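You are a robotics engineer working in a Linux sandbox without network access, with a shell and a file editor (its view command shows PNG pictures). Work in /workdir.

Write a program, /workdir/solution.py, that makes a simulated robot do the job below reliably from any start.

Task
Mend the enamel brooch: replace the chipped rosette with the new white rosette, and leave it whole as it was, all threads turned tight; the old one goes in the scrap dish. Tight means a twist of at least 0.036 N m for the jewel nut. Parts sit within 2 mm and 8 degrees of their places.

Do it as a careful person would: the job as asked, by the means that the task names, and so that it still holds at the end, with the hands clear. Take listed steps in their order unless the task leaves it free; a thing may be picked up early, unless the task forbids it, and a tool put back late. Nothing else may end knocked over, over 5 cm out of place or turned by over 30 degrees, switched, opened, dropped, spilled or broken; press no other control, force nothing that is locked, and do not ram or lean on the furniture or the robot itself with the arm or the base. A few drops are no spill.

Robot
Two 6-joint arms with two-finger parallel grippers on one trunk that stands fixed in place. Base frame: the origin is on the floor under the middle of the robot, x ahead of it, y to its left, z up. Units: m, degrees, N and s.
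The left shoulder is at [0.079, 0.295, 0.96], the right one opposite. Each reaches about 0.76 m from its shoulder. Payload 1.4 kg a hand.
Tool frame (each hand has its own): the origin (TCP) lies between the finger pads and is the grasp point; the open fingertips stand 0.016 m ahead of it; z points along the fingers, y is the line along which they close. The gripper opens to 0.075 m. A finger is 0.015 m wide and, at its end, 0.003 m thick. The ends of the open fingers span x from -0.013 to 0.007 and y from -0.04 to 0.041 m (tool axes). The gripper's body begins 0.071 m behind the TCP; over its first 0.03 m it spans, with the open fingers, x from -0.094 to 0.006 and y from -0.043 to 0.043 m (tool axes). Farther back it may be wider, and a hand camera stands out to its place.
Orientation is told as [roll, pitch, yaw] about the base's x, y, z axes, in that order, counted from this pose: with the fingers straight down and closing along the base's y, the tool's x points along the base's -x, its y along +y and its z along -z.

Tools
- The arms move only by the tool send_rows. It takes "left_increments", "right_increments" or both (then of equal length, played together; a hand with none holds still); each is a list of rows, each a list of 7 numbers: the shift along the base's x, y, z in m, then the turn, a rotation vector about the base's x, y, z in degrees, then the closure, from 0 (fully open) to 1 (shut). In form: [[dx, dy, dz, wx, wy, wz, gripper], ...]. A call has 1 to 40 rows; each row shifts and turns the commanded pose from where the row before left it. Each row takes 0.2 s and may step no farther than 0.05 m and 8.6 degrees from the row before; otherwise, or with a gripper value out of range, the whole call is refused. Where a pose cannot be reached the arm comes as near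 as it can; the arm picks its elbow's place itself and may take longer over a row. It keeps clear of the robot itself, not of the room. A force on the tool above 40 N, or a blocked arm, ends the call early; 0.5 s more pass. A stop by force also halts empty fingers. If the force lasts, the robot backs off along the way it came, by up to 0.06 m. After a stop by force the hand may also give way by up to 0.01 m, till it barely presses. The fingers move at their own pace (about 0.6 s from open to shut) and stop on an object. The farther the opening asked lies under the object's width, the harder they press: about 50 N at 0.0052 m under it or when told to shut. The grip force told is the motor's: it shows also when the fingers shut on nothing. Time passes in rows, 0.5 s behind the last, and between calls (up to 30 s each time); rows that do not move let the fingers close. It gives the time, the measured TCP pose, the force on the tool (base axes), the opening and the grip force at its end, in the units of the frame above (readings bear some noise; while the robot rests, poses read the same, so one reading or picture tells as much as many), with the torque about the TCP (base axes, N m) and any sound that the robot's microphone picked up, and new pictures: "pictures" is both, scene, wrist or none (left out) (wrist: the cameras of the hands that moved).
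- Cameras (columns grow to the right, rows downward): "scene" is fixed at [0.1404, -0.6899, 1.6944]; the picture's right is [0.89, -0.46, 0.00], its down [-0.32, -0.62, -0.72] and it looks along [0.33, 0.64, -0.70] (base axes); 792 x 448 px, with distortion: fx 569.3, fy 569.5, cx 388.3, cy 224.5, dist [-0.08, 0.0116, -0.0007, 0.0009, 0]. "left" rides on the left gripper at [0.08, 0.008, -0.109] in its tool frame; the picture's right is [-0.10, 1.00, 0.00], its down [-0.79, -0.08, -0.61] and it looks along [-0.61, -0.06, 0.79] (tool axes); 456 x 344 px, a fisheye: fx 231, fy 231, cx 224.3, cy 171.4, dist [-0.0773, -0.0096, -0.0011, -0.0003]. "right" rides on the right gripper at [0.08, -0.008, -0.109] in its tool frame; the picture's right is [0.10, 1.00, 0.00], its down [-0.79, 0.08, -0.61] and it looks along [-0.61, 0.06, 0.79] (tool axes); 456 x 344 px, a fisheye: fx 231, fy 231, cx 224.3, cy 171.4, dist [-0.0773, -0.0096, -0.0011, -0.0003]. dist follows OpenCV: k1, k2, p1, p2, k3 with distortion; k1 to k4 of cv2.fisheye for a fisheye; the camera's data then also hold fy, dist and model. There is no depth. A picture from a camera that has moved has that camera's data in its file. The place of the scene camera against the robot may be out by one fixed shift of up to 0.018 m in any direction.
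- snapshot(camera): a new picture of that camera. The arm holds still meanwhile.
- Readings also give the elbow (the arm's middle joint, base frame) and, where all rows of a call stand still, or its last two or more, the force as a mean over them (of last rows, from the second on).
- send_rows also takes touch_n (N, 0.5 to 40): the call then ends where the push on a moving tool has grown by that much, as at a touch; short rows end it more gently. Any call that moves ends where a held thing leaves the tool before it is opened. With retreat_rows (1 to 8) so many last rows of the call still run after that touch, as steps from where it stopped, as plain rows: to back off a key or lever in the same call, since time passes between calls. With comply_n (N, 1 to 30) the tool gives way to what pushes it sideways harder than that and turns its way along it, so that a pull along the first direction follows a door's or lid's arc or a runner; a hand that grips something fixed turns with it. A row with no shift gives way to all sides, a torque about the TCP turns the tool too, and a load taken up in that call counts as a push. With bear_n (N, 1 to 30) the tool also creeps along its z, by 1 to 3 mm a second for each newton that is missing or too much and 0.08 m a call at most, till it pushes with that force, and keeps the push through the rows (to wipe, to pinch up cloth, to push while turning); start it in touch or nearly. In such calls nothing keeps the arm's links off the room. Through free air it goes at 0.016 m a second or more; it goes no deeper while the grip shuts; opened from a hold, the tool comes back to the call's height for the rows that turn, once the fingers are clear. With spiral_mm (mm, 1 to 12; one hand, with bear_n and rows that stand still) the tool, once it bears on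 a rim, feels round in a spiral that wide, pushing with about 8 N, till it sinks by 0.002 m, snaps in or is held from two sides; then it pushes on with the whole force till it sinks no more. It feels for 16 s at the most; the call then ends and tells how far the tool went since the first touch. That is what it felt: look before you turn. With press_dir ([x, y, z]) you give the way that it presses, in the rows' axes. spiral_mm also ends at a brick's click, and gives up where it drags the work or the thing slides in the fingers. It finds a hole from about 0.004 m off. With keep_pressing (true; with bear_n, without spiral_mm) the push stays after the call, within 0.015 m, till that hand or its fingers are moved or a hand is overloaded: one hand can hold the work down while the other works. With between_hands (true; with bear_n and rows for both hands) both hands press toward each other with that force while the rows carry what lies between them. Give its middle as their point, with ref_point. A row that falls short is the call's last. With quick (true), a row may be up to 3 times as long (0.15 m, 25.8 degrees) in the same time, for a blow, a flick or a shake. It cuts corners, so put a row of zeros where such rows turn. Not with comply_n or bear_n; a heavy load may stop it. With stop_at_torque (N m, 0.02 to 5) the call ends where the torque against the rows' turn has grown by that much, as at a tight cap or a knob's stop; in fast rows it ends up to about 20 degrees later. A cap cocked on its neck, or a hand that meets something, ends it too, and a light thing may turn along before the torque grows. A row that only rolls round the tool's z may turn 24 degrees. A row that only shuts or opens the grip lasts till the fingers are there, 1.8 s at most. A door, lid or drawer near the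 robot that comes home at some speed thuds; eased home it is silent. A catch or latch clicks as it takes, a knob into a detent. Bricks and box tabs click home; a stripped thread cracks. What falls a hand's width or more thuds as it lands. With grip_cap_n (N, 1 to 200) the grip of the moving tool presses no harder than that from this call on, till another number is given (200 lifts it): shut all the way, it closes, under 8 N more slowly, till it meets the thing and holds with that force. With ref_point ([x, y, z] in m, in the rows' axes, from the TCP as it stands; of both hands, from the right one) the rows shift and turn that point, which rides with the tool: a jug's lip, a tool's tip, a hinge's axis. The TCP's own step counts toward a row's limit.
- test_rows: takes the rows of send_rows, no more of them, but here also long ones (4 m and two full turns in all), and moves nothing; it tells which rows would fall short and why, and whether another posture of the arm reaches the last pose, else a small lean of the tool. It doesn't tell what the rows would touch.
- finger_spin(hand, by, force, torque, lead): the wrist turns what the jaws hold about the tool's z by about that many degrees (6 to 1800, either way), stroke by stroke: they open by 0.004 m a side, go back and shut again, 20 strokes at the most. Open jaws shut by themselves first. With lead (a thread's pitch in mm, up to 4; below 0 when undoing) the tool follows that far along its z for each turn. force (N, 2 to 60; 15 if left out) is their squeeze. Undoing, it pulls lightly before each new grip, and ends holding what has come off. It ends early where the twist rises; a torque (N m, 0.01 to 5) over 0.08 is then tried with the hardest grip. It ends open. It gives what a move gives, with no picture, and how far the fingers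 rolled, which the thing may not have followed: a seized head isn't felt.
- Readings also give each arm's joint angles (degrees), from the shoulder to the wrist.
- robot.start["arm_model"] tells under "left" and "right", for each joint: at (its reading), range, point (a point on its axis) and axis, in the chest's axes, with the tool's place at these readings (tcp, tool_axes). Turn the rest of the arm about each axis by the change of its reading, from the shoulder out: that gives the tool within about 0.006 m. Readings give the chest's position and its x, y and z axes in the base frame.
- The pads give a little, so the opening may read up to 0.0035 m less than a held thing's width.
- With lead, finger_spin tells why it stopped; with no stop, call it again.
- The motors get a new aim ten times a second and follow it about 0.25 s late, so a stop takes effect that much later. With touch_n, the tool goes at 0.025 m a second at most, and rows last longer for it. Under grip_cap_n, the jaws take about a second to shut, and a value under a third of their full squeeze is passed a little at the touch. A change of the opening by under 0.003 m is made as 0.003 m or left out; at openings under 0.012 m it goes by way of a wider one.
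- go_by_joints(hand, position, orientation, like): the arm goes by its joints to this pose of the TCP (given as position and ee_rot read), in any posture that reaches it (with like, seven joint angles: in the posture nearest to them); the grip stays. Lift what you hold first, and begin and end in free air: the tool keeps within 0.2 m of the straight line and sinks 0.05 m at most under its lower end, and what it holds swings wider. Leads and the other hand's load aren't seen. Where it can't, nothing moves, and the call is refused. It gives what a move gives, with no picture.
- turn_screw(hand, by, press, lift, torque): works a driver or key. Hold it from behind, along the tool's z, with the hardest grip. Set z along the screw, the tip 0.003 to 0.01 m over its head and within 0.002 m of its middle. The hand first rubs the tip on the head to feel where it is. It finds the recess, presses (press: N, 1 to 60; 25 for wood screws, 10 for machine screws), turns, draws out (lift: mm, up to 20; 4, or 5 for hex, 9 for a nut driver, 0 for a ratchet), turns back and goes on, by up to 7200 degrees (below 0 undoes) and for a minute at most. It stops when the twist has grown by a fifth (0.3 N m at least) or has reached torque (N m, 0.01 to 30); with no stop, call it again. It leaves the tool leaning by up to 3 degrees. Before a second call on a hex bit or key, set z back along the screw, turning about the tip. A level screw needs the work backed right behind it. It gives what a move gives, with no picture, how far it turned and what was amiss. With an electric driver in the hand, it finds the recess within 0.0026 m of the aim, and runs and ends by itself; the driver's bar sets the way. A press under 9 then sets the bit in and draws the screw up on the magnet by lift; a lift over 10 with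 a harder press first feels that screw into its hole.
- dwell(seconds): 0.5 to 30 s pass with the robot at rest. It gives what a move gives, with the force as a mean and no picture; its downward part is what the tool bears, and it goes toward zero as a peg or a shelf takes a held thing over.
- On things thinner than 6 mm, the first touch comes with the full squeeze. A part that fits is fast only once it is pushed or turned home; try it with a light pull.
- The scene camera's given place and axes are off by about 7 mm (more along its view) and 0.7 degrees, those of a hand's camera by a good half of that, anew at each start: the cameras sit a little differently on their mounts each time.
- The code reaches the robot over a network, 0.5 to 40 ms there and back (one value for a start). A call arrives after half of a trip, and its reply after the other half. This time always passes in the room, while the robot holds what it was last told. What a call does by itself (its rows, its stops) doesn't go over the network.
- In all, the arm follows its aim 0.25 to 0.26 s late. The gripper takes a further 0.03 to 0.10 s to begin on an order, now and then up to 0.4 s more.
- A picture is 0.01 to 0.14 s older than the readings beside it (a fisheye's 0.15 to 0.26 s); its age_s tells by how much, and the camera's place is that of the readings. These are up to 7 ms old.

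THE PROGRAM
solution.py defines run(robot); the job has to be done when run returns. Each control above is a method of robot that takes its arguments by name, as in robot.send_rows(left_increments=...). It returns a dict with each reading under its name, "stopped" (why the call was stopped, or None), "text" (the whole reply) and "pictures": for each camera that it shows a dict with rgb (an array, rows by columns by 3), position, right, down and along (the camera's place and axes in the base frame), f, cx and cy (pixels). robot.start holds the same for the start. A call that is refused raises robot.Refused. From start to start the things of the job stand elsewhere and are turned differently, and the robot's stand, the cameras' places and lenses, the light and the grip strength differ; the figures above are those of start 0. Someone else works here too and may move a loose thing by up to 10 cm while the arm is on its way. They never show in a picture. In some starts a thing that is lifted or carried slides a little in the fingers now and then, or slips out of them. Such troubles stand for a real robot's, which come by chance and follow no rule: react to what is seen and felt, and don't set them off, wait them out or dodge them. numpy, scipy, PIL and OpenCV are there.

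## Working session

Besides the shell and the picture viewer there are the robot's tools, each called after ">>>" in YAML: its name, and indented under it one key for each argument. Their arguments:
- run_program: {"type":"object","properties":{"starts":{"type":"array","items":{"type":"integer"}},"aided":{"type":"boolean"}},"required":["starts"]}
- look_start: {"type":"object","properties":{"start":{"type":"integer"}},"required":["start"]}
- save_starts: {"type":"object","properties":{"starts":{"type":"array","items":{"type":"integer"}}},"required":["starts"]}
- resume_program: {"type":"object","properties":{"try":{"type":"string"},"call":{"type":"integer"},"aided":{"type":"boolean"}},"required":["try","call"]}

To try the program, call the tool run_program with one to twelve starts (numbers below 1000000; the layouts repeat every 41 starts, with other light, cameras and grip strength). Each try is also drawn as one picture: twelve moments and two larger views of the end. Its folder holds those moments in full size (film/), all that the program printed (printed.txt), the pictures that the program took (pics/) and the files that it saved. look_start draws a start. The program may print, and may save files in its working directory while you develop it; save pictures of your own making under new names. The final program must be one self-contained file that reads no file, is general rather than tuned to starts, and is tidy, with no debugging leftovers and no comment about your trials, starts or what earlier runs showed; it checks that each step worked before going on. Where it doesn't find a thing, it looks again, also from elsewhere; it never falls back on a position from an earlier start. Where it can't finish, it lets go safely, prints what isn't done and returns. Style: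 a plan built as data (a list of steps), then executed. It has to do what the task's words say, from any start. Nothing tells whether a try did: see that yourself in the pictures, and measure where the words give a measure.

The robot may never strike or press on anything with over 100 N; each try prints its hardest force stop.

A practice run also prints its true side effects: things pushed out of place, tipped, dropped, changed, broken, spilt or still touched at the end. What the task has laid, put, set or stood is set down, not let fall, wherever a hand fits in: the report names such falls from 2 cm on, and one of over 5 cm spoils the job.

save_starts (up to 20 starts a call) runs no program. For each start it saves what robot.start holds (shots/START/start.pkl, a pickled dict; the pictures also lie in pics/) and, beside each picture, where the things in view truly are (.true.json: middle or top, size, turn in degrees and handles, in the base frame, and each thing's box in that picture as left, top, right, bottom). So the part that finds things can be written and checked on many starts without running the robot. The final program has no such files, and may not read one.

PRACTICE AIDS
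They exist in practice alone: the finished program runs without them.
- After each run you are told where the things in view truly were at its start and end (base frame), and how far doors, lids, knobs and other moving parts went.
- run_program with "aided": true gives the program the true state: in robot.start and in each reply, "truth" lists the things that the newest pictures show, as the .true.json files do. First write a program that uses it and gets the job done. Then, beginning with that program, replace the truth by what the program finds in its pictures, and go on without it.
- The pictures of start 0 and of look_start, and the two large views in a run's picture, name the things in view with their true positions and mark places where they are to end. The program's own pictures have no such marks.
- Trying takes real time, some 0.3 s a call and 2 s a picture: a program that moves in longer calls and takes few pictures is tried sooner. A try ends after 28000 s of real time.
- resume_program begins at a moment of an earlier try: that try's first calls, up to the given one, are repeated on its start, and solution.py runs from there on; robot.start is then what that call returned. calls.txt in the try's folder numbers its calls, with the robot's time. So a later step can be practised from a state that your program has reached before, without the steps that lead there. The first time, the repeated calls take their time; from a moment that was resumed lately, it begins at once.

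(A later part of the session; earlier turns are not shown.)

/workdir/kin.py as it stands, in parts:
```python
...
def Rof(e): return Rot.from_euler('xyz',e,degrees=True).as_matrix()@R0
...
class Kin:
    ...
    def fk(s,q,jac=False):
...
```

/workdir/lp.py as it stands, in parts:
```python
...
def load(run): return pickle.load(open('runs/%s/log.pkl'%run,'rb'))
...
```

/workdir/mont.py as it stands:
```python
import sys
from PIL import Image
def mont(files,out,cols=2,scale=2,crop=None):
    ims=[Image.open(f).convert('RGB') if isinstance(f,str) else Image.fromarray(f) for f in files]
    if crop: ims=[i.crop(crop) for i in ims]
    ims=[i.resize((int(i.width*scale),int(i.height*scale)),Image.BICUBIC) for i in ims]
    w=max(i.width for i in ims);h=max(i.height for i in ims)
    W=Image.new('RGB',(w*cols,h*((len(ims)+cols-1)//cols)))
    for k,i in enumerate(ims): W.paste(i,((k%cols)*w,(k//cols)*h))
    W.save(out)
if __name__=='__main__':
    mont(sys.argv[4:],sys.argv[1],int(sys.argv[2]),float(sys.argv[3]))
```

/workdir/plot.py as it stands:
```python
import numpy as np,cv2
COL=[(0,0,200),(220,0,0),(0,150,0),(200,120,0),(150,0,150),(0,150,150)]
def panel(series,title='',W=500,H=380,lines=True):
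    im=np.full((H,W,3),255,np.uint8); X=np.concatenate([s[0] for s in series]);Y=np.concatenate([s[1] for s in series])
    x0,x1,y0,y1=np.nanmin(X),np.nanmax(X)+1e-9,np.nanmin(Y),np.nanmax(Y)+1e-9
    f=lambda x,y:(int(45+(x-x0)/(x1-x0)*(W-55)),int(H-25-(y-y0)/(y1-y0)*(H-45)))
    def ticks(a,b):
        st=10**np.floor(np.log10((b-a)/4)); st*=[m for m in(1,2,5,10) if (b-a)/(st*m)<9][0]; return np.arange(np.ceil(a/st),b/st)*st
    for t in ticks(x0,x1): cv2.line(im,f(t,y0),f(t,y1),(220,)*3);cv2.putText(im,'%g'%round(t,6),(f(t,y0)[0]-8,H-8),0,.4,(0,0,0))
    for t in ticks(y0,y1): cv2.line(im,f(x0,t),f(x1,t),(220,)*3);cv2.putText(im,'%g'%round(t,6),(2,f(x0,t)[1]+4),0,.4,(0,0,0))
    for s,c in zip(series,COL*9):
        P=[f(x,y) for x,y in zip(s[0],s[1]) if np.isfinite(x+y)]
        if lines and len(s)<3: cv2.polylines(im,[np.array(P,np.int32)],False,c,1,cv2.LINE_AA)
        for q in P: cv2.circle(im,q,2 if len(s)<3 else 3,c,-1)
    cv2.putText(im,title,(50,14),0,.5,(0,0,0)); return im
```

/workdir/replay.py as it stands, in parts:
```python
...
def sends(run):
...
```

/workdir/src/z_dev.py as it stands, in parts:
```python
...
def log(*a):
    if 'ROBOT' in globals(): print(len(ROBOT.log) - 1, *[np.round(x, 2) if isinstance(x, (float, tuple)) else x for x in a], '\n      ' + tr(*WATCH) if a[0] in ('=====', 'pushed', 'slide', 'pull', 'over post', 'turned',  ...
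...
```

```bash
cd /workdir; grep -v "fit back" runs/022_start2/printed.txt | cut -c1-220 | sed -n 1,60p; echo ...; grep -v "fit back" runs/022_start2/printed.txt | cut -c1-220 | tail -n 130
```

```text
0 ===== survey 
      jewel [ 0  0 50] y-90 t0 | yellow [ 0  0 41] y-90 t0 | pink [ 0  0 35] y-90 t0 | chipped [ 0  0 30] y-90 t0 | new [-40  95  11] y-80 t0 | brooch [-11   0  32] y-90 t0 | brooch [0 0 7] y-90 t0
3 mount [-0.04 -2.15 -5.61] 0.33 
5      fit dish [  18. -148.    0.] yaw -60.0 tilt 0.0 share 0.03 
5      fit new rosette [-39.98  94.6    8.01] yaw 10.2 tilt 0.0 share 1.00 
8 mount [-0.18 -1.83 -5.46] 0.29 
11 mount [-0.33 -1.89 -5.34] 0.27 
12 look True 1.00 tip [-1.58 -0.57 72.41] tilt 0.2 yaw -0.2 open 50.4 jump [ 0.16  0.05 -0.43] 
12      fit chipped rosette [-0.02 -0.08 26.98] yaw -0.4 tilt 0.1 share 0.92 
12      fit pink rosette [ 0.15 -0.07 32.57] yaw 29.9 tilt 0.1 share 0.98 
12      fit yellow rosette [-0.31 -0.04 38.16] yaw 30.7 tilt 0.0 share 1.00 
12 ===== unscrew jewel nut 
      jewel [ 0  0 50] y-90 t0 | yellow [ 0  0 41] y-90 t0 | pink [ 0  0 35] y-90 t0 | chipped [ 0  0 30] y-90 t0 | new [-40  95  11] y-80 t0 | brooch [-11   0  32] y-90 t0 | brooch [0 0 7] y-90 t0
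12 strokes 10 -125.81 54.19 
15 look True 0.97 tip [-2.38  2.1  63.79] tilt 10.1 yaw -126.0 open 36.5 jump [-0.88 -1.65 -0.26] 
15      miss [ 2.48 -1.78 -1.66 -0.91 -1.19  0.36] 
17 look True 0.97 tip [-0.69  0.79 63.73] tilt 10.1 yaw -126.0 open 36.5 jump [ 0.12 -1.24 -0.11] 
17      miss [ 0.87 -0.09 -1.6  -0.63 -0.88  0.29] 
18 look True 0.98 tip [-0.59  0.75 63.73] tilt 10.1 yaw -126.0 open 36.5 jump [0.03 0.12 0.  ] 
18      miss [  0.68  -0.21 -15.6   -0.63  -0.89   0.3 ] 
28 look True 0.94 tip [-0.87  3.04 47.27] tilt 9.6 yaw -125.5 open 36.5 jump [ 1.48 -0.87 -0.14] 
28      miss [ 1.05 -2.34  0.86 -1.73 -1.38 -0.14] 
33 look True 0.94 tip [ 0.72 -0.1  48.58] tilt 10.1 yaw -125.5 open 36.5 jump [-0.55  0.65 -0.55] 
33      miss [-0.6   0.86 -0.45 -0.98 -1.26 -0.13] 
38 look True 0.94 tip [ 0.22  1.43 47.56] tilt 9.9 yaw -125.7 open 36.5 jump [ 0.33 -0.32  0.16] 
38      miss [ 0.07 -1.14  0.57 -1.32 -1.3   0.  ] 
43 look True 0.92 tip [ 0.15 -0.01 47.68] tilt 10.2 yaw -126.4 open 36.5 jump [-0.36 -0.38  0.45] 
43      miss [ 0.15  0.65  0.45 -0.91 -1.4   0.76] 
45 TURN 180.6 gone 180.2 tip [ 1.36 -1.51 47.82] F [-1.1  1.4  0. ] T [ 0.02 -0.04 -0.04] open 12.3 grip 27.5 cmd-q [-0.06 -0.12  0.33  0.24 -0.11  0.13] None 
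48 look True 0.94 tip [ 3.1   4.21 48.8 ] tilt 9.8 yaw -125.1 open 36.3 jump [ 1.72 -0.68 -0.18] 
48      miss [-2.97 -3.43 -0.37 -0.14  0.06 -0.69] 
51 look True 0.93 tip [ 0.55  1.3  48.78] tilt 9.5 yaw -125.4 open 36.3 jump [ 0.56 -0.05 -0.19] 
51      miss [-0.43 -0.83 -0.35 -0.4   0.21 -0.45] 
53 look True 0.94 tip [ 0.09  0.44 48.79] tilt 9.8 yaw -125.6 open 36.3 jump [-0.07  0.1   0.  ] 
53      miss [ 0.1  -0.03 -0.36 -0.16  0.05 -0.16] 
55 TURN 179.8 gone 179.3 tip [ 1.82 -0.61 48.78] F [ 1.4 -0.5  0.4] T [ 0.04 -0.03 -0.04] open 12.5 grip 15.8 cmd-q [ 0.01 -0.12  0.26  0.33 -0.42  0.41] None 
58 look True 0.93 tip [ 1.43  4.31 48.44] tilt 9.8 yaw -125.0 open 36.5 jump [ 0.31 -0.4  -0.07] 
58      miss [-1.18 -3.74  0.29 -0.3  -0.1  -0.79] 
61 look True 0.93 tip [ 0.21  0.49 48.47] tilt 9.9 yaw -125.3 open 36.5 jump [-0.36 -0.06 -0.02] 
61      miss [-0.2   0.25  0.26 -0.06  0.11 -0.48] 
63 TURN 179.5 gone 179.1 tip [ 0.68 -0.45 49.05] F [-0.3  0.5  0.1] T [-0.02 -0.03 -0.05] open 12.5 grip 16.5 cmd-q [-0.04  0.02  0.05  0.32 -0.34  0.17] None 
66 look True 0.94 tip [ 1.74  4.13 48.33] tilt 9.6 yaw -125.2 open 36.5 jump [0.77 0.01 0.57] 
66      miss [-1.66 -3.22  0.7  -0.41  0.09 -0.57] 
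71 look True 0.94 tip [ 0.13  0.07 49.76] tilt 10.9 yaw -125.9 open 36.5 jump [-0.39  0.24 -0.04] 
71      miss [-0.04  0.46 -0.74  0.82 -0.46  0.1 ] 
73 TURN 180.1 gone 179.7 tip [ 0.81 -0.36 51.26] F [-1.9  1.8  0.4] T [ 0.01 -0.04 -0.04] open 12.5 grip 16.3 cmd-q [-0.07  0.22 -0.04  0.23 -0.48  0.16] None 
76 look True 0.95 tip [ 0.17  4.67 49.6 ] tilt 9.7 yaw -125.3 open 36.5 jump [ 0.02 -0.22  0.26] 
76      miss [-0.24 -3.98 -0.28 -0.5  -0.22 -0.43] 
81 look True 0.93 tip [-0.84  0.85 49.52] tilt 10.8 yaw -125.9 open 36.5 jump [-0.12 -0.26  0.17] 
81      miss [ 0.58 -0.9  -0.19  0.56 -0.61  0.06] 
83 look True 0.93 tip [-0.5  -0.16 49.56] tilt 11.0 yaw -125.9 open 36.5 jump [0.08 0.08 0.17] 
83      miss [ 0.21  0.37 -0.23  0.84 -0.58  0.06] 
85 TURN 180.1 gone 179.7 tip [ 0.63 -0.77 50.87] F [-0.6  1.  -0.4] T [-0.02  0.01 -0.05] open 12.5 grip 16.8 cmd-q [-0.1   0.1   0.07  0.17 -0.5   0.09] None 
88 look True 0.94 tip [ 4.48  1.5  53.78] tilt 9.9 yaw -125.0 open 36.5 jump [ 0.01  0.36 -0.63] 
88      miss [-4.6  -1.17 -4.15  0.34  0.67 -0.88] 
93 look True 0.93 tip [-0.79  0.6  49.01] tilt 9.4 yaw -125.8 open 36.5 jump [ 0.29 -0.61  0.63] 
93      miss [ 0.71 -0.3   0.61 -0.67  0.17  0.03] 
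95 TURN 180.1 gone 179.6 tip [ 1.15 -0.91 49.09] F [ 1.5 -0.3  0.4] T [0.01 0.   0.  ] open 12.5 grip 15.6 cmd-q [-0.11 -0.25  0.44 -0.07 -0.55  0.18] None 
98 look True 0.94 tip [ 2.19  2.42 49.42] tilt 9.8 yaw -125.3 open 36.5 jump [-0.14  0.74 -0.08] 
98      miss [-2.1  -2.22  0.51 -0.21  0.06 -0.47] 
...
467      fit new rosette [ 0.22  0.6  26.99] yaw -0.1 tilt 0.1 share 1.00 
467 ===== thread_on pink rosette 
      jewel [-61 -59   6] y-12 t0 | yellow [-74  30   3] y-85 t0 | pink [ 14 121   3] y-88 t0 | chipped [  21 -153    7] y-2 t0 | new [ 0  1 30] y-90 t0 | brooch [-11   0  32] y-90 t0 | brooch [0 0 7] y-90 t0
467      fit pink rosette [ 14.34 120.91  -0.01] yaw 32.7 tilt 0.1 share 1.00 
467      fit pink rosette [ 14.34 120.92  -0.01] yaw 32.7 tilt 0.1 share 1.00 
467 take pink rosette -27.28 0 
470 look True 0.99 tip [ 13.48 121.97  72.19] tilt 0.1 yaw -27.2 open 59.7 jump [ 0.48  0.41 -0.96] 
472 look True 0.96 tip [ 14.82 121.27  22.29] tilt 0.1 yaw -27.2 open 59.7 jump [ 0.2  -0.27  0.2 ] 
472      fit pink rosette [ 14.21 120.59  -0.03] yaw 32.1 tilt 0.1 share 0.98 
472      miss [-0.61 -0.67 -5.49  0.11  0.04 -0.69] 
476 look True 0.94 tip [ 15.44 119.16  18.86] tilt 0.5 yaw -27.8 open 59.7 jump [-0.87 -0.89 -0.99] 
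476      fit pink rosette [ 14.23 120.55  -0.03] yaw 32.1 tilt 0.1 share 0.94 
476      miss [-1.21  1.39 -2.06  0.52  0.01 -0.11] 
483 look True 0.94 tip [ 12.55 120.87   4.39] tilt 0.9 yaw -27.7 open 59.7 jump [ 0.72 -0.61  0.27] 
483      fit pink rosette [ 14.29 120.51  -0.04] yaw 32.4 tilt 0.1 share 0.96 
483      miss [ 1.74 -0.35 -1.19  0.04 -0.87  0.02] 
485 look True 0.93 tip [ 14.23 120.93   3.45] tilt 0.4 yaw -27.6 open 59.7 jump [ 0.17 -0.04 -0.12] 
485      fit pink rosette [ 14.32 120.5   -0.04] yaw 32.5 tilt 0.1 share 0.94 
485      miss [ 0.08 -0.44 -0.25  0.02 -0.42  0.13] 
487 look True 0.93 tip [ 14.28 120.96   3.43] tilt 0.5 yaw -27.6 open 39.0 jump [-0.13 -0.11  0.1 ] 
487      fit pink rosette [ 14.36 120.4   -0.02] yaw 32.4 tilt 0.1 share 0.97 
490 look True 1.00 tip [ 0.68  1.75 70.55] tilt 0.6 yaw -28.1 open 39.0 jump [-0.38 -0.83  1.41] 
490      fit pink rosette [ 0.59  1.31 67.07] yaw 32.2 tilt 0.6 share 0.97 in hand [-0.17 -0.42  3.48] 
490      miss [ -0.01  -1.52 -16.07  -0.04  -0.6   -0.36] 
501 look True 1.00 tip [ 3.53 -1.07 55.4 ] tilt 0.7 yaw -28.6 open 39.0 jump [-0.61  0.6  -0.2 ] 
501      fit pink rosette [ 3.48 -1.56 51.91] yaw 31.7 tilt 0.7 share 0.97 in hand [-0.21 -0.42  3.49] 
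501      miss [-2.99  1.39 -0.91  0.22 -0.66  0.12] 
506 look True 1.00 tip [ 1.51 -0.25 53.22] tilt 1.1 yaw -28.1 open 39.0 jump [ 0.57 -0.1   0.65] 
506      fit pink rosette [ 1.46 -0.73 49.74] yaw 31.9 tilt 1.1 share 0.97 in hand [-0.24 -0.42  3.48] 
506      miss [-1.05  0.63  1.26 -0.06 -1.11 -0.14] 
511 look True 1.00 tip [ 1.04  0.06 53.69] tilt 1.0 yaw -27.9 open 39.0 jump [-0.34  0.11  0.27] 
511      fit pink rosette [ 0.95 -0.44 50.2 ] yaw 32.3 tilt 1.0 share 0.97 in hand [-0.21 -0.45  3.49] 
511      miss [-0.45  0.46  0.8   0.05 -1.02 -0.48] 
516 look True 1.00 tip [ 0.57  1.11 55.42] tilt 0.9 yaw -28.7 open 39.0 jump [ 0.33  0.63 -0.03] 
516      fit pink rosette [ 0.5   0.66 51.93] yaw 31.4 tilt 0.9 share 0.97 in hand [-0.2  -0.4   3.49] 
516      miss [-0.05 -0.74 -0.93  0.09 -0.9   0.39] 
521 look True 1.00 tip [-0.52  1.48 53.38] tilt 1.0 yaw -28.2 open 39.0 jump [0.34 0.05 0.07] 
521      fit pink rosette [-0.64  0.99 49.9 ] yaw 32.0 tilt 1.0 share 0.97 in hand [-0.19 -0.46  3.48] 
521      miss [ 1.09 -1.19  1.1   0.01 -1.   -0.22] 
525 over post [0 0] 
      jewel [-61 -59   6] y-12 t0 | yellow [-74  30   3] y-85 t0 | pink [ 1 -1 55] y-89 t1 | chipped [  21 -153    7] y-2 t0 | new [ 0  1 30] y-90 t0 | brooch [-11   0  32] y-90 t0 | brooch [0 0 7] y-90 t0
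531 look True 1.00 tip [ 0.74  0.57 49.42] tilt 1.0 yaw -28.2 open 39.0 jump [0.42 0.57 0.5 ] 
531      fit pink rosette [ 0.7   0.13 45.94] yaw 32.0 tilt 0.9 share 0.94 in hand [-0.22 -0.37  3.49] 
531 pushed [ 0.7   0.13 45.94] 
      jewel [-61 -59   6] y-12 t0 | yellow [-74  30   3] y-85 t0 | pink [ 0  0 49] y-88 t1 | chipped [  21 -153    7] y-2 t0 | new [ 0  1 30] y-90 t0 | brooch [-11   0  32] y-90 t0 | brooch [0 0 7] y-90 t0
538 look True 1.00 tip [ 0.35  0.68 42.91] tilt 1.2 yaw -27.9 open 39.0 jump [-0.4  -0.33 -0.55] 
538      fit pink rosette [ 0.33  0.25 39.42] yaw 32.1 tilt 1.1 share 0.97 in hand [-0.25 -0.36  3.49] 
538 slide [ 0.33  0.25 39.42] 
      jewel [-61 -59   6] y-12 t0 | yellow [-74  30   3] y-85 t0 | pink [ 0  0 43] y-88 t1 | chipped [  21 -153    7] y-2 t0 | new [ 0  0 30] y-91 t0 | brooch [-11   0  32] y-90 t0 | brooch [0 0 7] y-90 t0
545 look True 1.00 tip [-0.19  0.96 35.81] tilt 1.2 yaw -27.9 open 39.0 jump [ 0.41 -0.02  0.62] 
545      fit pink rosette [-0.23  0.62 32.33] yaw 32.2 tilt 1.0 share 0.94 in hand [-0.2  -0.28  3.48] 
545 slide [-0.23  0.62 32.33] 
      jewel [-61 -59   6] y-12 t0 | yellow [-74  30   3] y-85 t0 | pink [-1  1 35] y-88 t1 | chipped [  21 -153    7] y-2 t0 | new [ 0  1 30] y-91 t0 | brooch [-12   0  32] y-90 t0 | brooch [0 0 7] y-90 t0
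548 look True 1.00 tip [-2.16  2.5  69.96] tilt 1.5 yaw -27.8 open 51.0 jump [-0.12  0.15 -0.58] 
548      fit pink rosette [-0.49  0.75 32.56] yaw 32.2 tilt 0.1 share 1.00 
548 ===== thread_on yellow rosette 
      jewel [-61 -59   6] y-12 t0 | yellow [-74  30   3] y-85 t0 | pink [-1  1 35] y-88 t0 | chipped [  21 -153    7] y-2 t0 | new [ 0  1 30] y-91 t0 | brooch [-12   0  32] y-90 t0 | brooch [0 0 7] y-90 t0
548      fit yellow rosette [-74.11  30.35  -0.01] yaw 34.7 tilt 0.0 share 1.00 
548      fit yellow rosette [-74.11  30.35  -0.01] yaw 34.7 tilt 0.0 share 1.00 
548 take yellow rosette -25.35 0 
551 look True 1.00 tip [-73.19  31.33  74.04] tilt 0.3 yaw -25.0 open 45.1 jump [ 0.77  1.01 -0.34] 
553 look True 1.00 tip [-72.88  31.09  19.74] tilt 0.3 yaw -25.0 open 45.1 jump [0.2  0.61 0.42] 
553      fit yellow rosette [-74.39  30.54  -0.01] yaw 35.1 tilt 0.0 share 0.98 
553      miss [-1.51 -0.54 -2.94  0.31 -0.08  0.05] 
559 look True 1.00 tip [-73.66  29.79   5.83] tilt 0.4 yaw -25.3 open 45.1 jump [-0.49 -0.16 -0.25] 
559      fit yellow rosette [-74.55  30.55  -0.  ] yaw 35.0 tilt 0.1 share 0.94 
559      miss [-0.9   0.76 -2.63 -0.31 -0.3   0.37] 
561 look True 0.98 tip [-75.13  30.89   2.73] tilt 1.0 yaw -25.1 open 45.1 jump [0.11 0.01 0.09] 
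561      fit yellow rosette [-74.33  30.64  -0.01] yaw 35.5 tilt 0.2 share 0.91 
561      miss [ 0.8  -0.26  0.47 -0.62 -0.73  0.66] 
566 look True 0.98 tip [-74.17  31.37   3.62] tilt 1.4 yaw -24.7 open 45.1 jump [0.58 1.14 0.14] 
566      fit yellow rosette [-74.58  30.73  -0.  ] yaw 36.1 tilt 0.2 share 0.83 
566      miss [-0.41 -0.64 -0.42 -1.18 -0.65  0.79] 
568 look True 0.99 tip [-74.34  31.25   3.77] tilt 1.3 yaw -24.7 open 26.2 jump [ 0.33 -0.12  0.01] 
568      fit yellow rosette [-74.58  31.02   0.01] yaw 35.3 tilt 0.1 share 0.96 
571 look True 1.00 tip [-0.67  0.4  72.66] tilt 1.1 yaw -25.9 open 26.2 jump [-1.15  0.77  0.23] 
571      fit yellow rosette [-1.14  0.37 68.9 ] yaw 34.3 tilt 0.4 share 0.90 in hand [ 0.36 -0.28  3.77] 
571      miss [  1.05  -0.28 -17.9    0.37   0.19  -0.19] 
582 look True 1.00 tip [-0.45  1.47 53.85] tilt 1.6 yaw -25.8 open 26.2 jump [-0.45  0.74  0.1 ] 
582      fit yellow rosette [-1.1   1.63 50.1 ] yaw 34.9 tilt 0.3 share 0.83 in hand [ 0.57 -0.22  3.76] 
582      miss [ 0.97 -1.45  0.9  -0.09  0.32 -0.78] 
587 look True 1.00 tip [-0.77  0.46 53.94] tilt 1.3 yaw -26.3 open 26.2 jump [ 0.11 -0.37 -0.27] 
587      fit yellow rosette [-1.44  0.51 50.2 ] yaw 34.0 tilt 0.5 share 0.90 in hand [ 0.55 -0.3   3.75] 
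587      miss [ 1.47 -0.44  0.79  0.24  0.42  0.12] 
592 look True 1.00 tip [ 0.02  0.73 54.28] tilt 1.4 yaw -26.2 open 26.2 jump [ 0.12  0.04 -0.13] 
592      fit yellow rosette [-0.6   0.92 50.53] yaw 33.7 tilt 0.5 share 0.76 in hand [ 0.58 -0.16  3.75] 
592      miss [ 0.55 -0.87  0.46  0.22  0.46  0.4 ] 
594 look True 1.00 tip [ 0.71 -0.25 55.03] tilt 1.2 yaw -25.6 open 26.2 jump [-0.34 -0.06 -0.27] 
594      fit yellow rosette [ 0.38 -0.82 51.26] yaw 35.8 tilt 0.3 share 0.76 in hand [-0.01 -0.72  3.76] 
594      miss [-0.37  1.01 -0.26 -0.14  0.31 -1.71] 
596 look True 1.00 tip [ 0.41  0.38 55.12] tilt 1.1 yaw -26.9 open 26.2 jump [-0.02 -0.42 -0.16] 
596      fit yellow rosette [-0.31  0.5  51.38] yaw 33.2 tilt 0.7 share 0.77 in hand [ 0.64 -0.26  3.75] 
596      miss [ 0.23 -0.1  -0.39  0.44  0.48  0.95] 
596 over post [0 0] 
      jewel [-61 -59   6] y-12 t0 | yellow [ 0  0 54] y-87 t0 | pink [-1  1 35] y-88 t0 | chipped [  21 -153    7] y-2 t0 | new [ 0  1 30] y-91 t0 | brooch [-12   0  32] y-90 t0 | brooch [0 0 7] y-90 t0
602 look True 1.00 tip [-0.33  0.59 49.08] tilt 1.6 yaw -25.9 open 26.2 jump [-0.07 -0.53  0.31] 
602      fit yellow rosette [-1.01  0.59 45.33] yaw 34.7 tilt 0.2 share 0.97 in hand [ 0.52 -0.36  3.76] 
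602 pushed [-1.01  0.59 45.33] 
      jewel [-61 -59   6] y-12 t0 | yellow [ 0  0 48] y-86 t1 | pink [-1  1 35] y-88 t0 | chipped [  21 -153    7] y-2 t0 | new [ 0  1 30] y-91 t0 | brooch [-12   0  32] y-90 t0 | brooch [0 0 7] y-90 t0
607 look True 1.00 tip [ 0.26  0.29 41.72] tilt 1.7 yaw -26.2 open 26.2 jump [ 0.11  0.32 -0.12] 
607      fit yellow rosette [-0.11  0.15 37.97] yaw 33.9 tilt 0.3 share 0.93 in hand [ 0.18 -0.36  3.75] 
607 slide [-0.11  0.15 37.97] 
      jewel [-61 -59   6] y-12 t0 | yellow [ 0  0 41] y-86 t1 | pink [ 0  0 35] y-88 t0 | chipped [  21 -153    7] y-2 t0 | new [ 0  0 30] y-91 t0 | brooch [-11   0  32] y-90 t0 | brooch [0 0 7] y-90 t0
610 look True 1.00 tip [-1.87  1.82 68.17] tilt 2.2 yaw -26.2 open 38.2 jump [-0.76 -0.49 -0.57] 
610      fit yellow rosette [-0.07  0.02 38.19] yaw 33.5 tilt 0.1 share 1.00 
610 ===== screw_on jewel nut 
      jewel [-61 -59   6] y-12 t0 | yellow [ 0  0 41] y-86 t0 | pink [ 0  0 35] y-88 t0 | chipped [  21 -153    7] y-2 t0 | new [ 0  0 30] y-91 t0 | brooch [-11   0  32] y-90 t0 | brooch [0 0 7] y-90 t0
610      fit jewel nut [-60.13 -60.41   0.01] yaw 179.5 tilt 0.0 share 0.96 
610 take jewel nut -15.0 0 
613 look True 1.00 tip [-61.61 -59.32  69.84] tilt 0.4 yaw -15.0 open 29.3 jump [ 1.05 -0.6   0.84] 
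615 look True 1.00 tip [-61.34 -59.5   26.29] tilt 0.2 yaw -15.1 open 29.3 jump [0.73 0.   1.08] 
615      fit jewel nut [-59.61 -59.36  -0.01] yaw 179.5 tilt 0.0 share 0.46 
real 759 cpu 14 calls 616
Traceback (most recent call last):
  File "solution.py", line 1570, in run
    try: _run(ROBOT)
         ~~~~^^^^^^^
  File "solution.py", line 1506, in run
    step(mender, *arguments)
    ~~~~^^^^^^^^^^^^^^^^^^^^
  File "solution.py", line 1462, in screw_on
    self.take(nut, shift(z=seat) @ turn("z", yaw_of(nut.pose)))
    ~~~~~~~~~^^^^^^^^^^^^^^^^^^^^^^^^^^^^^^^^^^^^^^^^^^^^^^^^^^
  File "solution.py", line 1177, in take
    raise Slipped(f"the {thing.name} is not where it was")
<run_path>.Slipped: the jewel nut is not where it was
```

```bash
cd /workdir; grep -il "dither\|shake\|wiggle" runs/*/*.py *.py; for r in runs/0*; do echo $r $(ls $r | tr '\n' ' ') $(wc -l < $r/calls.txt); done; grep -i -n "dither" *.py | head -20
```

```text
runs/007_start2/solution.py
runs/008_start2/solution.py
an3.py
runs/002_start1 pics
runs/005_start2 calls.txt film film.png log.pkl pics printed.txt solution.py 46
runs/006_start3 calls.txt film film.png log.pkl pics printed.txt solution.py 27
runs/007_start2 calls.txt film film.png log.pkl pics printed.txt solution.py 195
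runs/008_start2 calls.txt film film.png log.pkl pics printed.txt solution.py 11
runs/009_start2 calls.txt film film.png log.pkl notes.pkl pics printed.txt solution.py 133
runs/010_start2 calls.txt film film.png log.pkl notes.pkl pics printed.txt solution.py 26
runs/011_start2 calls.txt film film.png log.pkl notes.pkl pics printed.txt solution.py 176
runs/012_start2 calls.txt film film.png log.pkl notes.pkl pics printed.txt solution.py 308
runs/013_start2 calls.txt film film.png log.pkl notes.pkl pics printed.txt solution.py 61
runs/014_start2 calls.txt film film.png log.pkl notes.pkl pics printed.txt solution.py 159
runs/015_start2 calls.txt film film.png log.pkl notes.pkl pics printed.txt solution.py 362
runs/016_start2 calls.txt film film.png log.pkl notes.pkl pics printed.txt solution.py 358
runs/017_start2 calls.txt film film.png log.pkl notes.pkl pics printed.txt solution.py 332
runs/018_start2 calls.txt film film.png log.pkl notes.pkl pics printed.txt solution.py 342
runs/019_start2 calls.txt film film.png log.pkl notes.pkl pics printed.txt solution.py 365
runs/020_start2 calls.txt film film.png log.pkl notes.pkl pics printed.txt solution.py 419
runs/021_start2 calls.txt film film.png log.pkl notes.pkl pics printed.txt solution.py 596
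runs/022_start2 calls.txt film film.png log.pkl notes.pkl pics printed.txt sends.pkl sol.py solution.py 615
an3.py:21:    if 'away' not in n and (i<37 or 'dither' in n): print(n[10:].ljust(8),k['q'][0]-q0,q-q0)bash: runs/002_start1/calls.txt: No such file or directory
```

```bash
cd /workdir; cat > /tmp/a.py <<'E'
import pickle,numpy as np
np.set_printoptions(precision=2,suppress=True,linewidth=220,sign=' ',floatmode='fixed')
D=pickle.load(open('runs/022_start2/sends.pkl','rb'))
for d in D:
    if d['nudge'] is not None and 488<d['i']<530:
        print(d['i'],'want',d['nudge'][0],'push',d['cmds'][0]-d['q0'],'rest',d['cmds'][1]-d['q0'],'got',d['q1']-d['q0'], 't%.1f'%d['t'])
print(D[-1]['q1'])
E
python3 /tmp/a.py
```

```text
491 want [ 0.00  0.54  0.00 -0.57 -0.38  0.00] push [-0.00  3.42 -0.45 -2.11 -1.82  0.15] rest [-0.00  0.56 -0.45 -0.52 -0.37  0.15] got [ 0.01  1.14 -0.01 -0.36 -0.30  0.00] t640.6
492 want [ 0.00  0.00  0.00 -0.58  0.00  0.20] push [-0.00  0.02 -0.45 -2.27  0.01  1.45] rest [-0.00  0.02 -0.45 -0.53  0.01  0.36] got [-0.04  0.06 -0.09 -0.71  0.05  0.18] t641.5
493 want [ 0.00  0.52  0.00 -0.11 -0.26 -0.41] push [-0.00  3.05 -0.45 -1.58 -1.72 -1.41] rest [-0.00  0.54 -0.45 -0.06 -0.25 -0.26] got [ 0.06  0.88 -0.10  0.08 -0.30 -0.32] t642.5
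494 want [ 0.00  0.00  0.00 -0.31  0.00 -0.50] push [-0.00  0.02 -0.45 -1.96  0.01 -1.59] rest [-0.00  0.02 -0.45 -0.26  0.01 -0.35] got [-0.03  0.08 -0.14 -0.20 -0.03 -0.36] t643.4
495 want [ 0.00  0.00  0.00  0.00  0.00 -0.00] push [-0.00  0.02 -0.45  0.05  0.01  0.15] rest [-0.00  0.02 -0.45  0.05  0.01  0.15] got [ 0.02 -0.07  0.11 -0.12  0.00  0.01] t644.3
496 want [ 0.00  0.00  0.13  0.00  0.00 -0.15] push [-0.00  0.02  1.13  0.05  0.01 -1.25] rest [-0.00  0.02 -0.32  0.05  0.01  0.01] got [ 0.00  0.02 -0.01  0.09 -0.00 -0.20] t645.3
497 want [ 0.00  0.00  0.13  0.00  0.00  0.00] push [-0.00  0.02  1.27  0.05  0.01  0.15] rest [-0.00  0.02 -0.32  0.05  0.01  0.15] got [ 0.06 -0.01  0.34 -0.03  0.04 -0.02] t646.2
498 want [ 0.00  0.00 -0.30  0.00  0.35  0.44] push [-0.00  0.02 -2.62  0.05  2.32  1.77] rest [-0.00  0.02 -0.75  0.05  0.36  0.59] got [ 0.01 -0.04 -0.62 -0.11  0.37  0.56] t647.1
499 want [ 0.00  0.00  0.48  0.00  0.00 -0.27] push [-0.00  0.02  1.57  0.05  0.01 -1.37] rest [-0.00  0.02  0.03  0.05  0.01 -0.12] got [-0.09 -0.04  0.90  0.00 -0.08 -0.35] t648.1
500 want [ 0.00 -0.23  0.00 -0.33  0.00  0.00] push [-0.00 -3.25 -0.45 -2.07  0.01  0.15] rest [-0.00 -0.21 -0.45 -0.28  0.01  0.15] got [-0.06 -0.37 -0.11 -0.80 -0.04  0.03] t649.1
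502 want [ 0.00  0.00  0.22  0.66  0.00  0.72] push [-0.00  0.02  0.95  1.89  0.01  2.03] rest [-0.00  0.02 -0.23  0.71  0.01  0.87] got [-0.06  0.07  0.01  0.38  0.02  0.56] t650.1
503 want [ 0.00  0.00  0.00  0.41  0.00  0.25] push [-0.00  0.02 -0.45  1.78  0.01  1.55] rest [-0.00  0.02 -0.45  0.46  0.01  0.40] got [-0.02 -0.00 -0.09  0.67  0.02  0.19] t651.0
504 want [ 0.00  0.26  0.00 -0.45 -0.19 -0.46] push [-0.00  2.47 -0.45 -1.89 -1.60 -1.54] rest [-0.00  0.27 -0.45 -0.40 -0.18 -0.31] got [ 0.00  0.28  0.12 -0.38 -0.14 -0.50] t652.0
505 want [ 0.00  0.00  0.00 -0.08  0.00  0.28] push [-0.00  0.02 -0.45 -1.48  0.01  1.63] rest [-0.00  0.02 -0.45 -0.03  0.01  0.44] got [-0.02 -0.05  0.04 -0.49  0.02  0.29] t652.9
507 want [ 0.00 -0.16  0.00  0.46  0.00  0.09] push [-0.00 -3.06 -0.45  1.66  0.01  1.38] rest [-0.00 -0.14 -0.45  0.51  0.01  0.24] got [-0.02  0.00 -0.03  0.44  0.01  0.04] t653.9
508 want [ 0.00 -0.11  0.00  0.00  0.00  0.18] push [-0.00 -3.16 -0.45  0.05  0.01  1.53] rest [-0.00 -0.10 -0.45  0.05  0.01  0.33] got [ 0.01 -0.60  0.64 -0.23 -0.00  0.11] t654.8
509 want [ 0.00  0.24  0.00 -0.29  0.00  0.00] push [-0.00  2.43 -0.45 -1.45  0.01  0.15] rest [-0.00  0.25 -0.45 -0.24  0.01  0.15] got [ 0.06  0.05  0.35 -0.72 -0.01 -0.03] t655.7
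510 want [ 0.00  0.00  0.00  0.23  0.00  0.00] push [-0.00  0.02 -0.45  1.39  0.01  0.15] rest [-0.00  0.02 -0.45  0.28  0.01  0.15] got [ 0.01 -0.02  0.00  0.05 -0.01  0.01] t656.7
512 want [ 0.00 -0.12  0.00  0.24  0.00 -0.26] push [-0.00 -2.83 -0.45  1.58  0.01 -1.27] rest [-0.00 -0.10 -0.45  0.29  0.01 -0.11] got [ 0.04 -0.19 -0.03  0.15  0.02 -0.18] t657.6
513 want [ 0.00  0.00  0.14  0.00  0.00 -0.29] push [-0.00  0.02  1.05  0.05  0.01 -1.36] rest [-0.00  0.02 -0.31  0.05  0.01 -0.14] got [-0.06  0.01  0.62 -0.06 -0.03 -0.33] t658.6
514 want [ 0.00 -0.27  0.00 -0.44  0.00 -0.07] push [-0.00 -2.98 -0.45 -1.34  0.01 -1.06] rest [-0.00 -0.26 -0.45 -0.39  0.01  0.08] got [ 0.05 -0.41  0.05 -0.44  0.04 -0.17] t659.6
515 want [ 0.00  0.21  0.00  0.00  0.00 -0.13] push [-0.00  2.57 -0.45  0.05  0.01 -1.07] rest [-0.00  0.23 -0.45  0.05  0.01  0.02] got [-0.00  0.08 -0.07  0.13 -0.00 -0.10] t660.5
517 want [ 0.00  0.13  0.00 -0.22  0.00  0.78] push [-0.00  2.57 -0.45 -1.06  0.01  2.33] rest [-0.00  0.15 -0.45 -0.17  0.01  0.93] got [ 0.02 -0.01  0.03 -0.35  0.01  0.61] t661.5
518 want [ 0.00  0.00  0.27  0.00  0.00  0.00] push [-0.00  0.02  0.87  0.05  0.01  0.15] rest [-0.00  0.02 -0.18  0.05  0.01  0.15] got [ 0.05 -0.07  0.17 -0.07 -0.00 -0.03] t662.5
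519 want [ 0.00  0.00  0.14  0.00  0.00 -0.45] push [-0.00  0.02  0.78  0.05  0.01 -1.48] rest [-0.00  0.02 -0.31  0.05  0.01 -0.29] got [-0.03  0.00  0.40  0.00 -0.01 -0.32] t663.4
520 want [ 0.00  0.00 -0.38  0.00  0.00  0.19] push [-0.00  0.02 -2.49  0.05  0.01  1.71] rest [-0.00  0.02 -0.83  0.05  0.01  0.34] got [-0.05  0.01 -0.01 -0.01 -0.02  0.23] t664.3
522 want [ 0.00  0.00 -0.39  0.00  0.00  0.34] push [-0.00  0.02 -2.81  0.05  0.01  1.86] rest [-0.00  0.02 -0.84  0.05  0.01  0.49] got [-0.03  0.02 -0.28 -0.01  0.02  0.28] t665.3
523 want [ 0.00  0.00 -0.13  0.00 -0.21 -0.38] push [-0.00  0.02 -2.56  0.05 -1.67 -1.48] rest [-0.00  0.02 -0.58  0.05 -0.20 -0.22] got [ 0.04 -0.01 -0.39  0.04 -0.23 -0.23] t666.2
524 want [ 0.00  0.00  0.35  0.00  0.00 -0.51] push [-0.00  0.02  0.86  0.05  0.01 -1.75] rest [-0.00  0.02 -0.10  0.05  0.01 -0.35] got [ 0.06  0.00  0.11  0.01  0.09 -0.51] t667.2
525 want [ 0.00  0.00  0.23  0.00  0.00  0.00] push [-0.00  0.02  0.88  0.05  0.01  0.15] rest [-0.00  0.02 -0.22  0.05  0.01  0.15] got [-0.07  0.02  0.04  0.00  0.01  0.01] t668.1
526 want [ 0.00  0.47  0.00  0.00  0.00  0.00] push [-0.00  3.14 -0.45  0.05  0.01  0.15] rest [-0.00  0.49 -0.45  0.05  0.01  0.15] got [ 0.04 -0.01  0.06 -0.05  0.01  0.02] t669.0
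527 want [ 0.00  0.47  0.00  0.00  0.24  0.39] push [-0.00  3.44 -0.45  0.05  2.18  1.96] rest [-0.00  0.49 -0.45  0.05  0.25  0.54] got [ 0.04  0.27  0.06  0.11  0.24  0.53] t670.0
528 want [ 0.00  0.37  0.00 -0.31  0.14  0.00] push [-0.00  3.02 -0.45 -1.08  2.04  0.15] rest [-0.00  0.39 -0.45 -0.26  0.14  0.15] got [-0.02  0.22  0.03 -0.10  0.15 -0.02] t670.9
529 want [ 0.00  0.36  0.00 -0.37  0.00  0.13] push [-0.00  3.00 -0.45 -1.16  0.01  1.64] rest [-0.00  0.37 -0.45 -0.32  0.01  0.28] got [-0.04  0.04  0.01 -0.25  0.02  0.28] t671.8
[ 44.77  55.90  63.60  62.80  87.58  29.68]
```

```bash
cd /workdir; cat an3.py; grep -n -i -B12 -A25 "dither" runs/007_start2/solution.py | tail -n 90; python3 an3.py 2>&1 | tail -n 150 | cut -c1-200
```

```text
import pickle,sys
from edges import *
from kin import *
from plot import panel
from mont import mont
np.set_printoptions(precision=2,suppress=True,linewidth=200,floatmode='fixed',sign=' ')
run=sys.argv[1];h='left'
L=pickle.load(open(f'runs/{run}/log.pkl','rb')); K=Kin(L[0][2],h)
#:p for p in views(run,(.408,.03))}
def qread(o):
    q=np.array(o[h+'_joint angles'])[J]; p,R,Jm=K.fk(q,True)
    e=np.r_[np.array(o[h+'_position'])-p,Rot.from_matrix(Rof(o[h+'_ee_rot'])@R.T).as_rotvec()]
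    W=np.r_[[1/.0001]*3,[1/np.radians(.05)]*3]
    A=np.vstack([Jm*W[:,None],np.eye(6)/np.radians(.05)]); return q+np.degrees(np.linalg.lstsq(A,np.r_[e*W,np.zeros(6)],rcond=None)[0])

q0=None
for i,(n,k,o) in enumerate(L):
    if k is None or 'q' not in k: continue
    q=qread(o)
    if q0 is None: q0=L[-1][1]['q'][-1]
    if 'away' not in n and (i<37 or 'dither' in n): print(n[10:].ljust(8),k['q'][0]-q0,q-q0)
68-        o=x.go('left',b+[0,0.03,0.085],[0,0,5],hold=3)
69-        q0=K.ik(x.p[h],x.R[h],np.array(o[h+'_joint angles'])[J])
70-        for j,amp in enumerate((1.2,2.4,2.4,2.4,2.4,3.0)):
71-            seq=list(range(1,9))+list(range(7,-9,-1))+list(range(-7,1))
72-            for i,s in enumerate(seq):
73-                q=q0.copy(); q[j]+=amp*s/8
74-                goq([q,q],'ramp%d'%j,**({'pictures':'wrist'} if i%4==3 else {}))
75-        for rep in range(6):
76-            q=q0+np.random.uniform(-1,1,6)*[2,1,2,2,2,3]
77-            goq([q,q],'away')
78-            A=np.array([1,2.5,2.5,2.5,2.,2.5])
79-            n=(10,20,38)[rep%3]
80:            goq([q0]+[q0+A*(1-i/n)*(-1)**i*[1,1,1,1,1,1] for i in range(n)]+[q0],'dither%d'%n)
81-            goq([q0],'after',pictures='wrist')
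82-    finally: x.save()
Traceback (most recent call last):
  File "/workdir/an3.py", line 7, in <module>
    run=sys.argv[1];h='left'
        ~~~~~~~~^^^
IndexError: list index out of range
```

```bash
cd /workdir; python3 an3.py 007_start2 2>&1 | cut -c1-200; sed -n 1,66p runs/008_start2/solution.py | tail -n 5; grep -n -i -B12 -A8 "dither" runs/008_start2/solution.py | tail -n 40
```

```text
ramp0    [-0.05  0.91  1.02  0.45  0.67 -1.84] [-0.56 -0.48  2.32  0.65 -0.04 -2.40]
ramp0    [ 0.10  0.91  1.02  0.45  0.67 -1.84] [-0.43 -0.44  2.24  0.73 -0.02 -2.29]
ramp0    [ 0.25  0.91  1.02  0.45  0.67 -1.84] [-0.28 -0.45  2.24  0.67 -0.03 -2.11]
ramp0    [ 0.40  0.91  1.02  0.45  0.67 -1.84] [-0.11 -0.11  1.79  0.74  0.00 -2.13]
ramp0    [ 0.55  0.91  1.02  0.45  0.67 -1.84] [ 0.08 -0.09  1.70  0.76  0.01 -2.13]
ramp0    [ 0.70  0.91  1.02  0.45  0.67 -1.84] [ 0.17 -0.10  1.71  0.72  0.00 -2.15]
ramp0    [ 0.85  0.91  1.02  0.45  0.67 -1.84] [ 0.42 -0.09  1.70  0.71 -0.01 -2.12]
ramp0    [ 1.00  0.91  1.02  0.45  0.67 -1.84] [ 0.53 -0.13  1.74  0.69 -0.02 -2.11]
ramp0    [ 0.85  0.91  1.02  0.45  0.67 -1.84] [ 0.52 -0.11  1.70  0.72 -0.01 -2.11]
ramp0    [ 0.70  0.91  1.02  0.45  0.67 -1.84] [ 0.53 -0.12  1.72  0.67  0.03 -2.11]
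ramp0    [ 0.55  0.91  1.02  0.45  0.67 -1.84] [ 0.48 -0.12  1.72  0.67  0.04 -2.09]
ramp0    [ 0.40  0.91  1.02  0.45  0.67 -1.84] [ 0.42 -0.09  1.71  0.65  0.04 -2.11]
ramp0    [ 0.25  0.91  1.02  0.45  0.67 -1.84] [ 0.34 -0.06  1.66  0.68  0.03 -2.11]
ramp0    [ 0.10  0.91  1.02  0.45  0.67 -1.84] [ 0.25 -0.03  1.65  0.65  0.03 -2.10]
ramp0    [-0.05  0.91  1.02  0.45  0.67 -1.84] [ 0.21 -0.03  1.63  0.64  0.04 -2.12]
ramp0    [-0.20  0.91  1.02  0.45  0.67 -1.84] [ 0.19  0.01  1.58  0.70  0.05 -2.13]
ramp0    [-0.35  0.91  1.02  0.45  0.67 -1.84] [ 0.17  0.00  1.60  0.65  0.02 -2.09]
ramp0    [-0.50  0.91  1.02  0.45  0.67 -1.84] [-0.08 -0.03  1.59  0.67  0.03 -2.12]
ramp0    [-0.65  0.91  1.02  0.45  0.67 -1.84] [-0.33  0.01  1.53  0.69  0.05 -2.14]
ramp0    [-0.80  0.91  1.02  0.45  0.67 -1.84] [-0.34  0.02  1.53  0.68  0.05 -2.15]
ramp0    [-0.95  0.91  1.02  0.45  0.67 -1.84] [-0.44  0.00  1.59  0.62  0.06 -2.09]
ramp0    [-1.10  0.91  1.02  0.45  0.67 -1.84] [-0.60  0.01  1.55  0.67  0.07 -2.13]
ramp0    [-1.25  0.91  1.02  0.45  0.67 -1.84] [-0.76  0.03  1.55  0.65  0.06 -2.11]
ramp0    [-1.40  0.91  1.02  0.45  0.67 -1.84] [-0.89  0.04  1.54  0.66  0.10 -2.07]
ramp0    [-1.25  0.91  1.02  0.45  0.67 -1.84] [-0.89  0.05  1.53  0.65  0.10 -2.07]
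ramp0    [-1.10  0.91  1.02  0.45  0.67 -1.84] [-0.87  0.05  1.53  0.65  0.10 -2.11]
ramp0    [-0.95  0.91  1.02  0.45  0.67 -1.84] [-0.86  0.04  1.53  0.64  0.06 -2.10]
ramp0    [-0.80  0.91  1.02  0.45  0.67 -1.84] [-0.80  0.02  1.56  0.66  0.07 -2.03]
ramp0    [-0.65  0.91  1.02  0.45  0.67 -1.84] [-0.68  0.04  1.56  0.65  0.07 -2.02]
ramp0    [-0.50  0.91  1.02  0.45  0.67 -1.84] [-0.60  0.04  1.56  0.65  0.08 -2.03]
ramp0    [-0.35  0.91  1.02  0.45  0.67 -1.84] [-0.60  0.03  1.53  0.64  0.07 -2.03]
ramp0    [-0.20  0.91  1.02  0.45  0.67 -1.84] [-0.58  0.01  1.58  0.61  0.07 -2.02]
ramp1    [-0.20  1.21  1.02  0.45  0.67 -1.84] [-0.58  0.06  1.53  0.65  0.04 -2.01]
ramp1    [-0.20  1.51  1.02  0.45  0.67 -1.84] [-0.56  0.29  1.53  0.66  0.08 -2.01]
        rows=[]
        for q in qs:
            p,R=K.fk(q); rows.append([float(v) for v in (*(p-x.p[h]),*Rot.from_matrix(R@x.R[h].T).as_rotvec(degrees=True),x.g[h])]); x.p[h]=p;x.R[h]=R
        o=x.call('send_rows',tag,**{h+'_increments':rows},**k); x.log[-1][1]['q']=np.array(qs); return o
    try:
70-        W=np.array([.4,1.4,.7,.7,.9,.7])
71-        for rep in range(2):
72-          for sg in(1,-1):
73-            goq([q0-sg*W*1.0-sg*.8*np.array([.5,1,1,1,1,1])]*3+[q0-sg*W*.3]*2,'back')
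74-            for i in range(16):
75-                A=W*(1+.13*i)+.12*i
76-                goq([q0+sg*A,q0+sg*W*(i/16-.3)*.8],'pulse%d'%sg)
77-        for rep in range(9):
78-            q=q0+np.random.uniform(-1,1,6)*[2,1,2,2,2,3]
79-            goq([q,q],'away')
80-            A=np.array([1,2.2,1.8,1.8,2.,2.])*[1,1,-1,1,1,1]
81-            n=(10,20,38)[rep%3]
82:            goq([q0]+[q0+A*(1-i/n)*(-1)**i for i in range(n)]+[q0],'dither%d'%n)
83-    finally: x.save()
```

```bash
cd /workdir; cat > /tmp/a.py <<'E'
import pickle,sys
sys.path.insert(0,'/workdir')
from kin import *
np.set_printoptions(precision=2,suppress=True,linewidth=200,floatmode='fixed',sign=' ')
for run in sys.argv[1:]:
  h='left'
  L=pickle.load(open(f'runs/{run}/log.pkl','rb')); K=Kin(L[0][2],h)
  def qread(o):
    q=np.array(o[h+'_joint angles'])[J]; p,R,Jm=K.fk(q,True)
    e=np.r_[np.array(o[h+'_position'])-p,Rot.from_matrix(Rof(o[h+'_ee_rot'])@R.T).as_rotvec()]
    W=np.r_[[1/.0001]*3,[1/np.radians(.05)]*3]
    A=np.vstack([Jm*W[:,None],np.eye(6)/np.radians(.05)]); return q+np.degrees(np.linalg.lstsq(A,np.r_[e*W,np.zeros(6)],rcond=None)[0])
  import collections
  print(run,collections.Counter(n for n,k,o in L))
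  R={}
  for i,(n,k,o) in enumerate(L):
    if k is None or 'q' not in k: continue
    R.setdefault(n,[]).append((k['q'],qread(o),o['time']))
  for n,v in R.items():
    if 'ramp' in n:
        j=int(n[-1]); print(n); q0=v[-1][0][-1][j]
        print(' cmd',np.array([a[0][j]-q0 for a,b,t in v])); print(' got',np.array([b[j]-q0 for a,b,t in v]))
    if 'dither' in n:
        for a,b,t in v: print(n,b-a[-1])
E
python3 /tmp/a.py 007_start2 008_start2 009_start2; tail -n 3 runs/00[789]_start2/printed.txt | cut -c1-200
```

```text
007_start2 Counter({'send_rows:ramp0': 32, 'send_rows:ramp1': 32, 'send_rows:ramp2': 32, 'send_rows:ramp3': 32, 'send_rows:ramp4': 32, 'send_rows:ramp5': 32, 'send_rows:': 2, 'start': 1, 'send_rows:away': 1})
send_rows:ramp0
 cmd [ 0.15  0.30  0.45  0.60  0.75  0.90  1.05  1.20  1.05  0.90  0.75  0.60  0.45  0.30  0.15  0.00 -0.15 -0.30 -0.45 -0.60 -0.75 -0.90 -1.05 -1.20 -1.05 -0.90 -0.75 -0.60 -0.45 -0.30 -0.15  0.00]
 got [-0.36 -0.23 -0.08  0.09  0.28  0.36  0.62  0.73  0.72  0.73  0.68  0.62  0.53  0.45  0.41  0.39  0.37  0.12 -0.13 -0.14 -0.24 -0.40 -0.56 -0.69 -0.69 -0.67 -0.66 -0.60 -0.48 -0.41 -0.40 -0.38]
send_rows:ramp1
 cmd [ 0.30  0.60  0.90  1.20  1.50  1.80  2.10  2.40  2.10  1.80  1.50  1.20  0.90  0.60  0.30  0.00 -0.30 -0.60 -0.90 -1.20 -1.50 -1.80 -2.10 -2.40 -2.10 -1.80 -1.50 -1.20 -0.90 -0.60 -0.30  0.00]
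 got [-0.84 -0.61 -0.30 -0.06  0.23  0.37  0.41  0.99  1.08  1.07  1.01  1.01  1.02  0.98  0.99  0.95  0.93  0.93  0.68  0.00 -0.02 -0.17 -0.75 -0.76 -0.78 -0.79 -0.77 -0.78 -0.72 -0.75 -0.72 -0.69]
send_rows:ramp2
 cmd [ 0.30  0.60  0.90  1.20  1.50  1.80  2.10  2.40  2.10  1.80  1.50  1.20  0.90  0.60  0.30  0.00 -0.30 -0.60 -0.90 -1.20 -1.50 -1.80 -2.10 -2.40 -2.10 -1.80 -1.50 -1.20 -0.90 -0.60 -0.30  0.00]
 got [ 0.38  0.42  0.39  1.07  1.01  1.37  1.37  2.11  2.10  2.08  1.98  2.01  1.66  1.57  1.17  0.86  0.68 -0.33 -0.35 -0.35 -0.80 -1.00 -1.40 -1.79 -1.71 -1.70 -1.73 -1.29 -1.08 -1.13 -1.11 -0.14]
send_rows:ramp3
 cmd [ 0.30  0.60  0.90  1.20  1.50  1.80  2.10  2.40  2.10  1.80  1.50  1.20  0.90  0.60  0.30  0.00 -0.30 -0.60 -0.90 -1.20 -1.50 -1.80 -2.10 -2.40 -2.10 -1.80 -1.50 -1.20 -0.90 -0.60 -0.30  0.00]
 got [-0.08  0.30  0.20  0.30  1.24  1.27  1.30  1.28  1.85  1.71  1.69  1.65  1.69  0.98  0.91  0.96  0.28  0.29 -0.43 -0.43 -1.29 -1.30 -1.23 -1.96 -1.92 -1.90 -1.87 -1.88 -1.85 -1.39 -0.82 -0.71]
send_rows:ramp4
 cmd [ 0.30  0.60  0.90  1.20  1.50  1.80  2.10  2.40  2.10  1.80  1.50  1.20  0.90  0.60  0.30  0.00 -0.30 -0.60 -0.90 -1.20 -1.50 -1.80 -2.10 -2.40 -2.10 -1.80 -1.50 -1.20 -0.90 -0.60 -0.30  0.00]
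 got [-0.42 -0.29 -0.04  0.30  0.59  0.87  1.21  1.53  1.58  1.49  1.43  1.41  1.37  1.30  1.24  0.59  0.59  0.21 -0.13 -0.46 -0.53 -0.91 -1.21 -1.58 -1.58 -1.50 -1.42 -1.41 -1.42 -1.33 -1.01 -0.79]
send_rows:ramp5
 cmd [ 0.38  0.75  1.12  1.50  1.88  2.25  2.62  3.00  2.62  2.25  1.88  1.50  1.12  0.75  0.38  0.00 -0.38 -0.75 -1.12 -1.50 -1.88 -2.25 -2.62 -3.00 -2.62 -2.25 -1.88 -1.50 -1.12 -0.75 -0.38  0.00]
 got [-0.08 -0.09  0.53  1.07  1.13  1.63  2.02  2.02  2.04  2.04  2.03  1.94  1.50  1.10  0.99  0.52 -0.08 -0.08 -0.56 -1.00 -1.44 -1.55 -2.07 -2.56 -2.50 -2.50 -2.45 -2.07 -1.97 -1.58 -1.09 -0.59]
008_start2 Counter({'send_rows:pulse1': 8, 'send_rows:': 2, 'start': 1, 'send_rows:back': 1})
009_start2 Counter({'send_rows': 108, 'snapshot': 25, 'start': 1})
==> runs/007_start2/printed.txt <==
Refused: row 3 steps farther than a row can; nothing moved

==> runs/008_start2/printed.txt <==
Refused: row 1 steps farther than a row can; nothing moved

==> runs/009_start2/printed.txt <==
[0.41 0.03 0.76]
mount [  78.75    5.01 -114.36] 0.17631412790547613
real 115 cpu 3 calls 134
```

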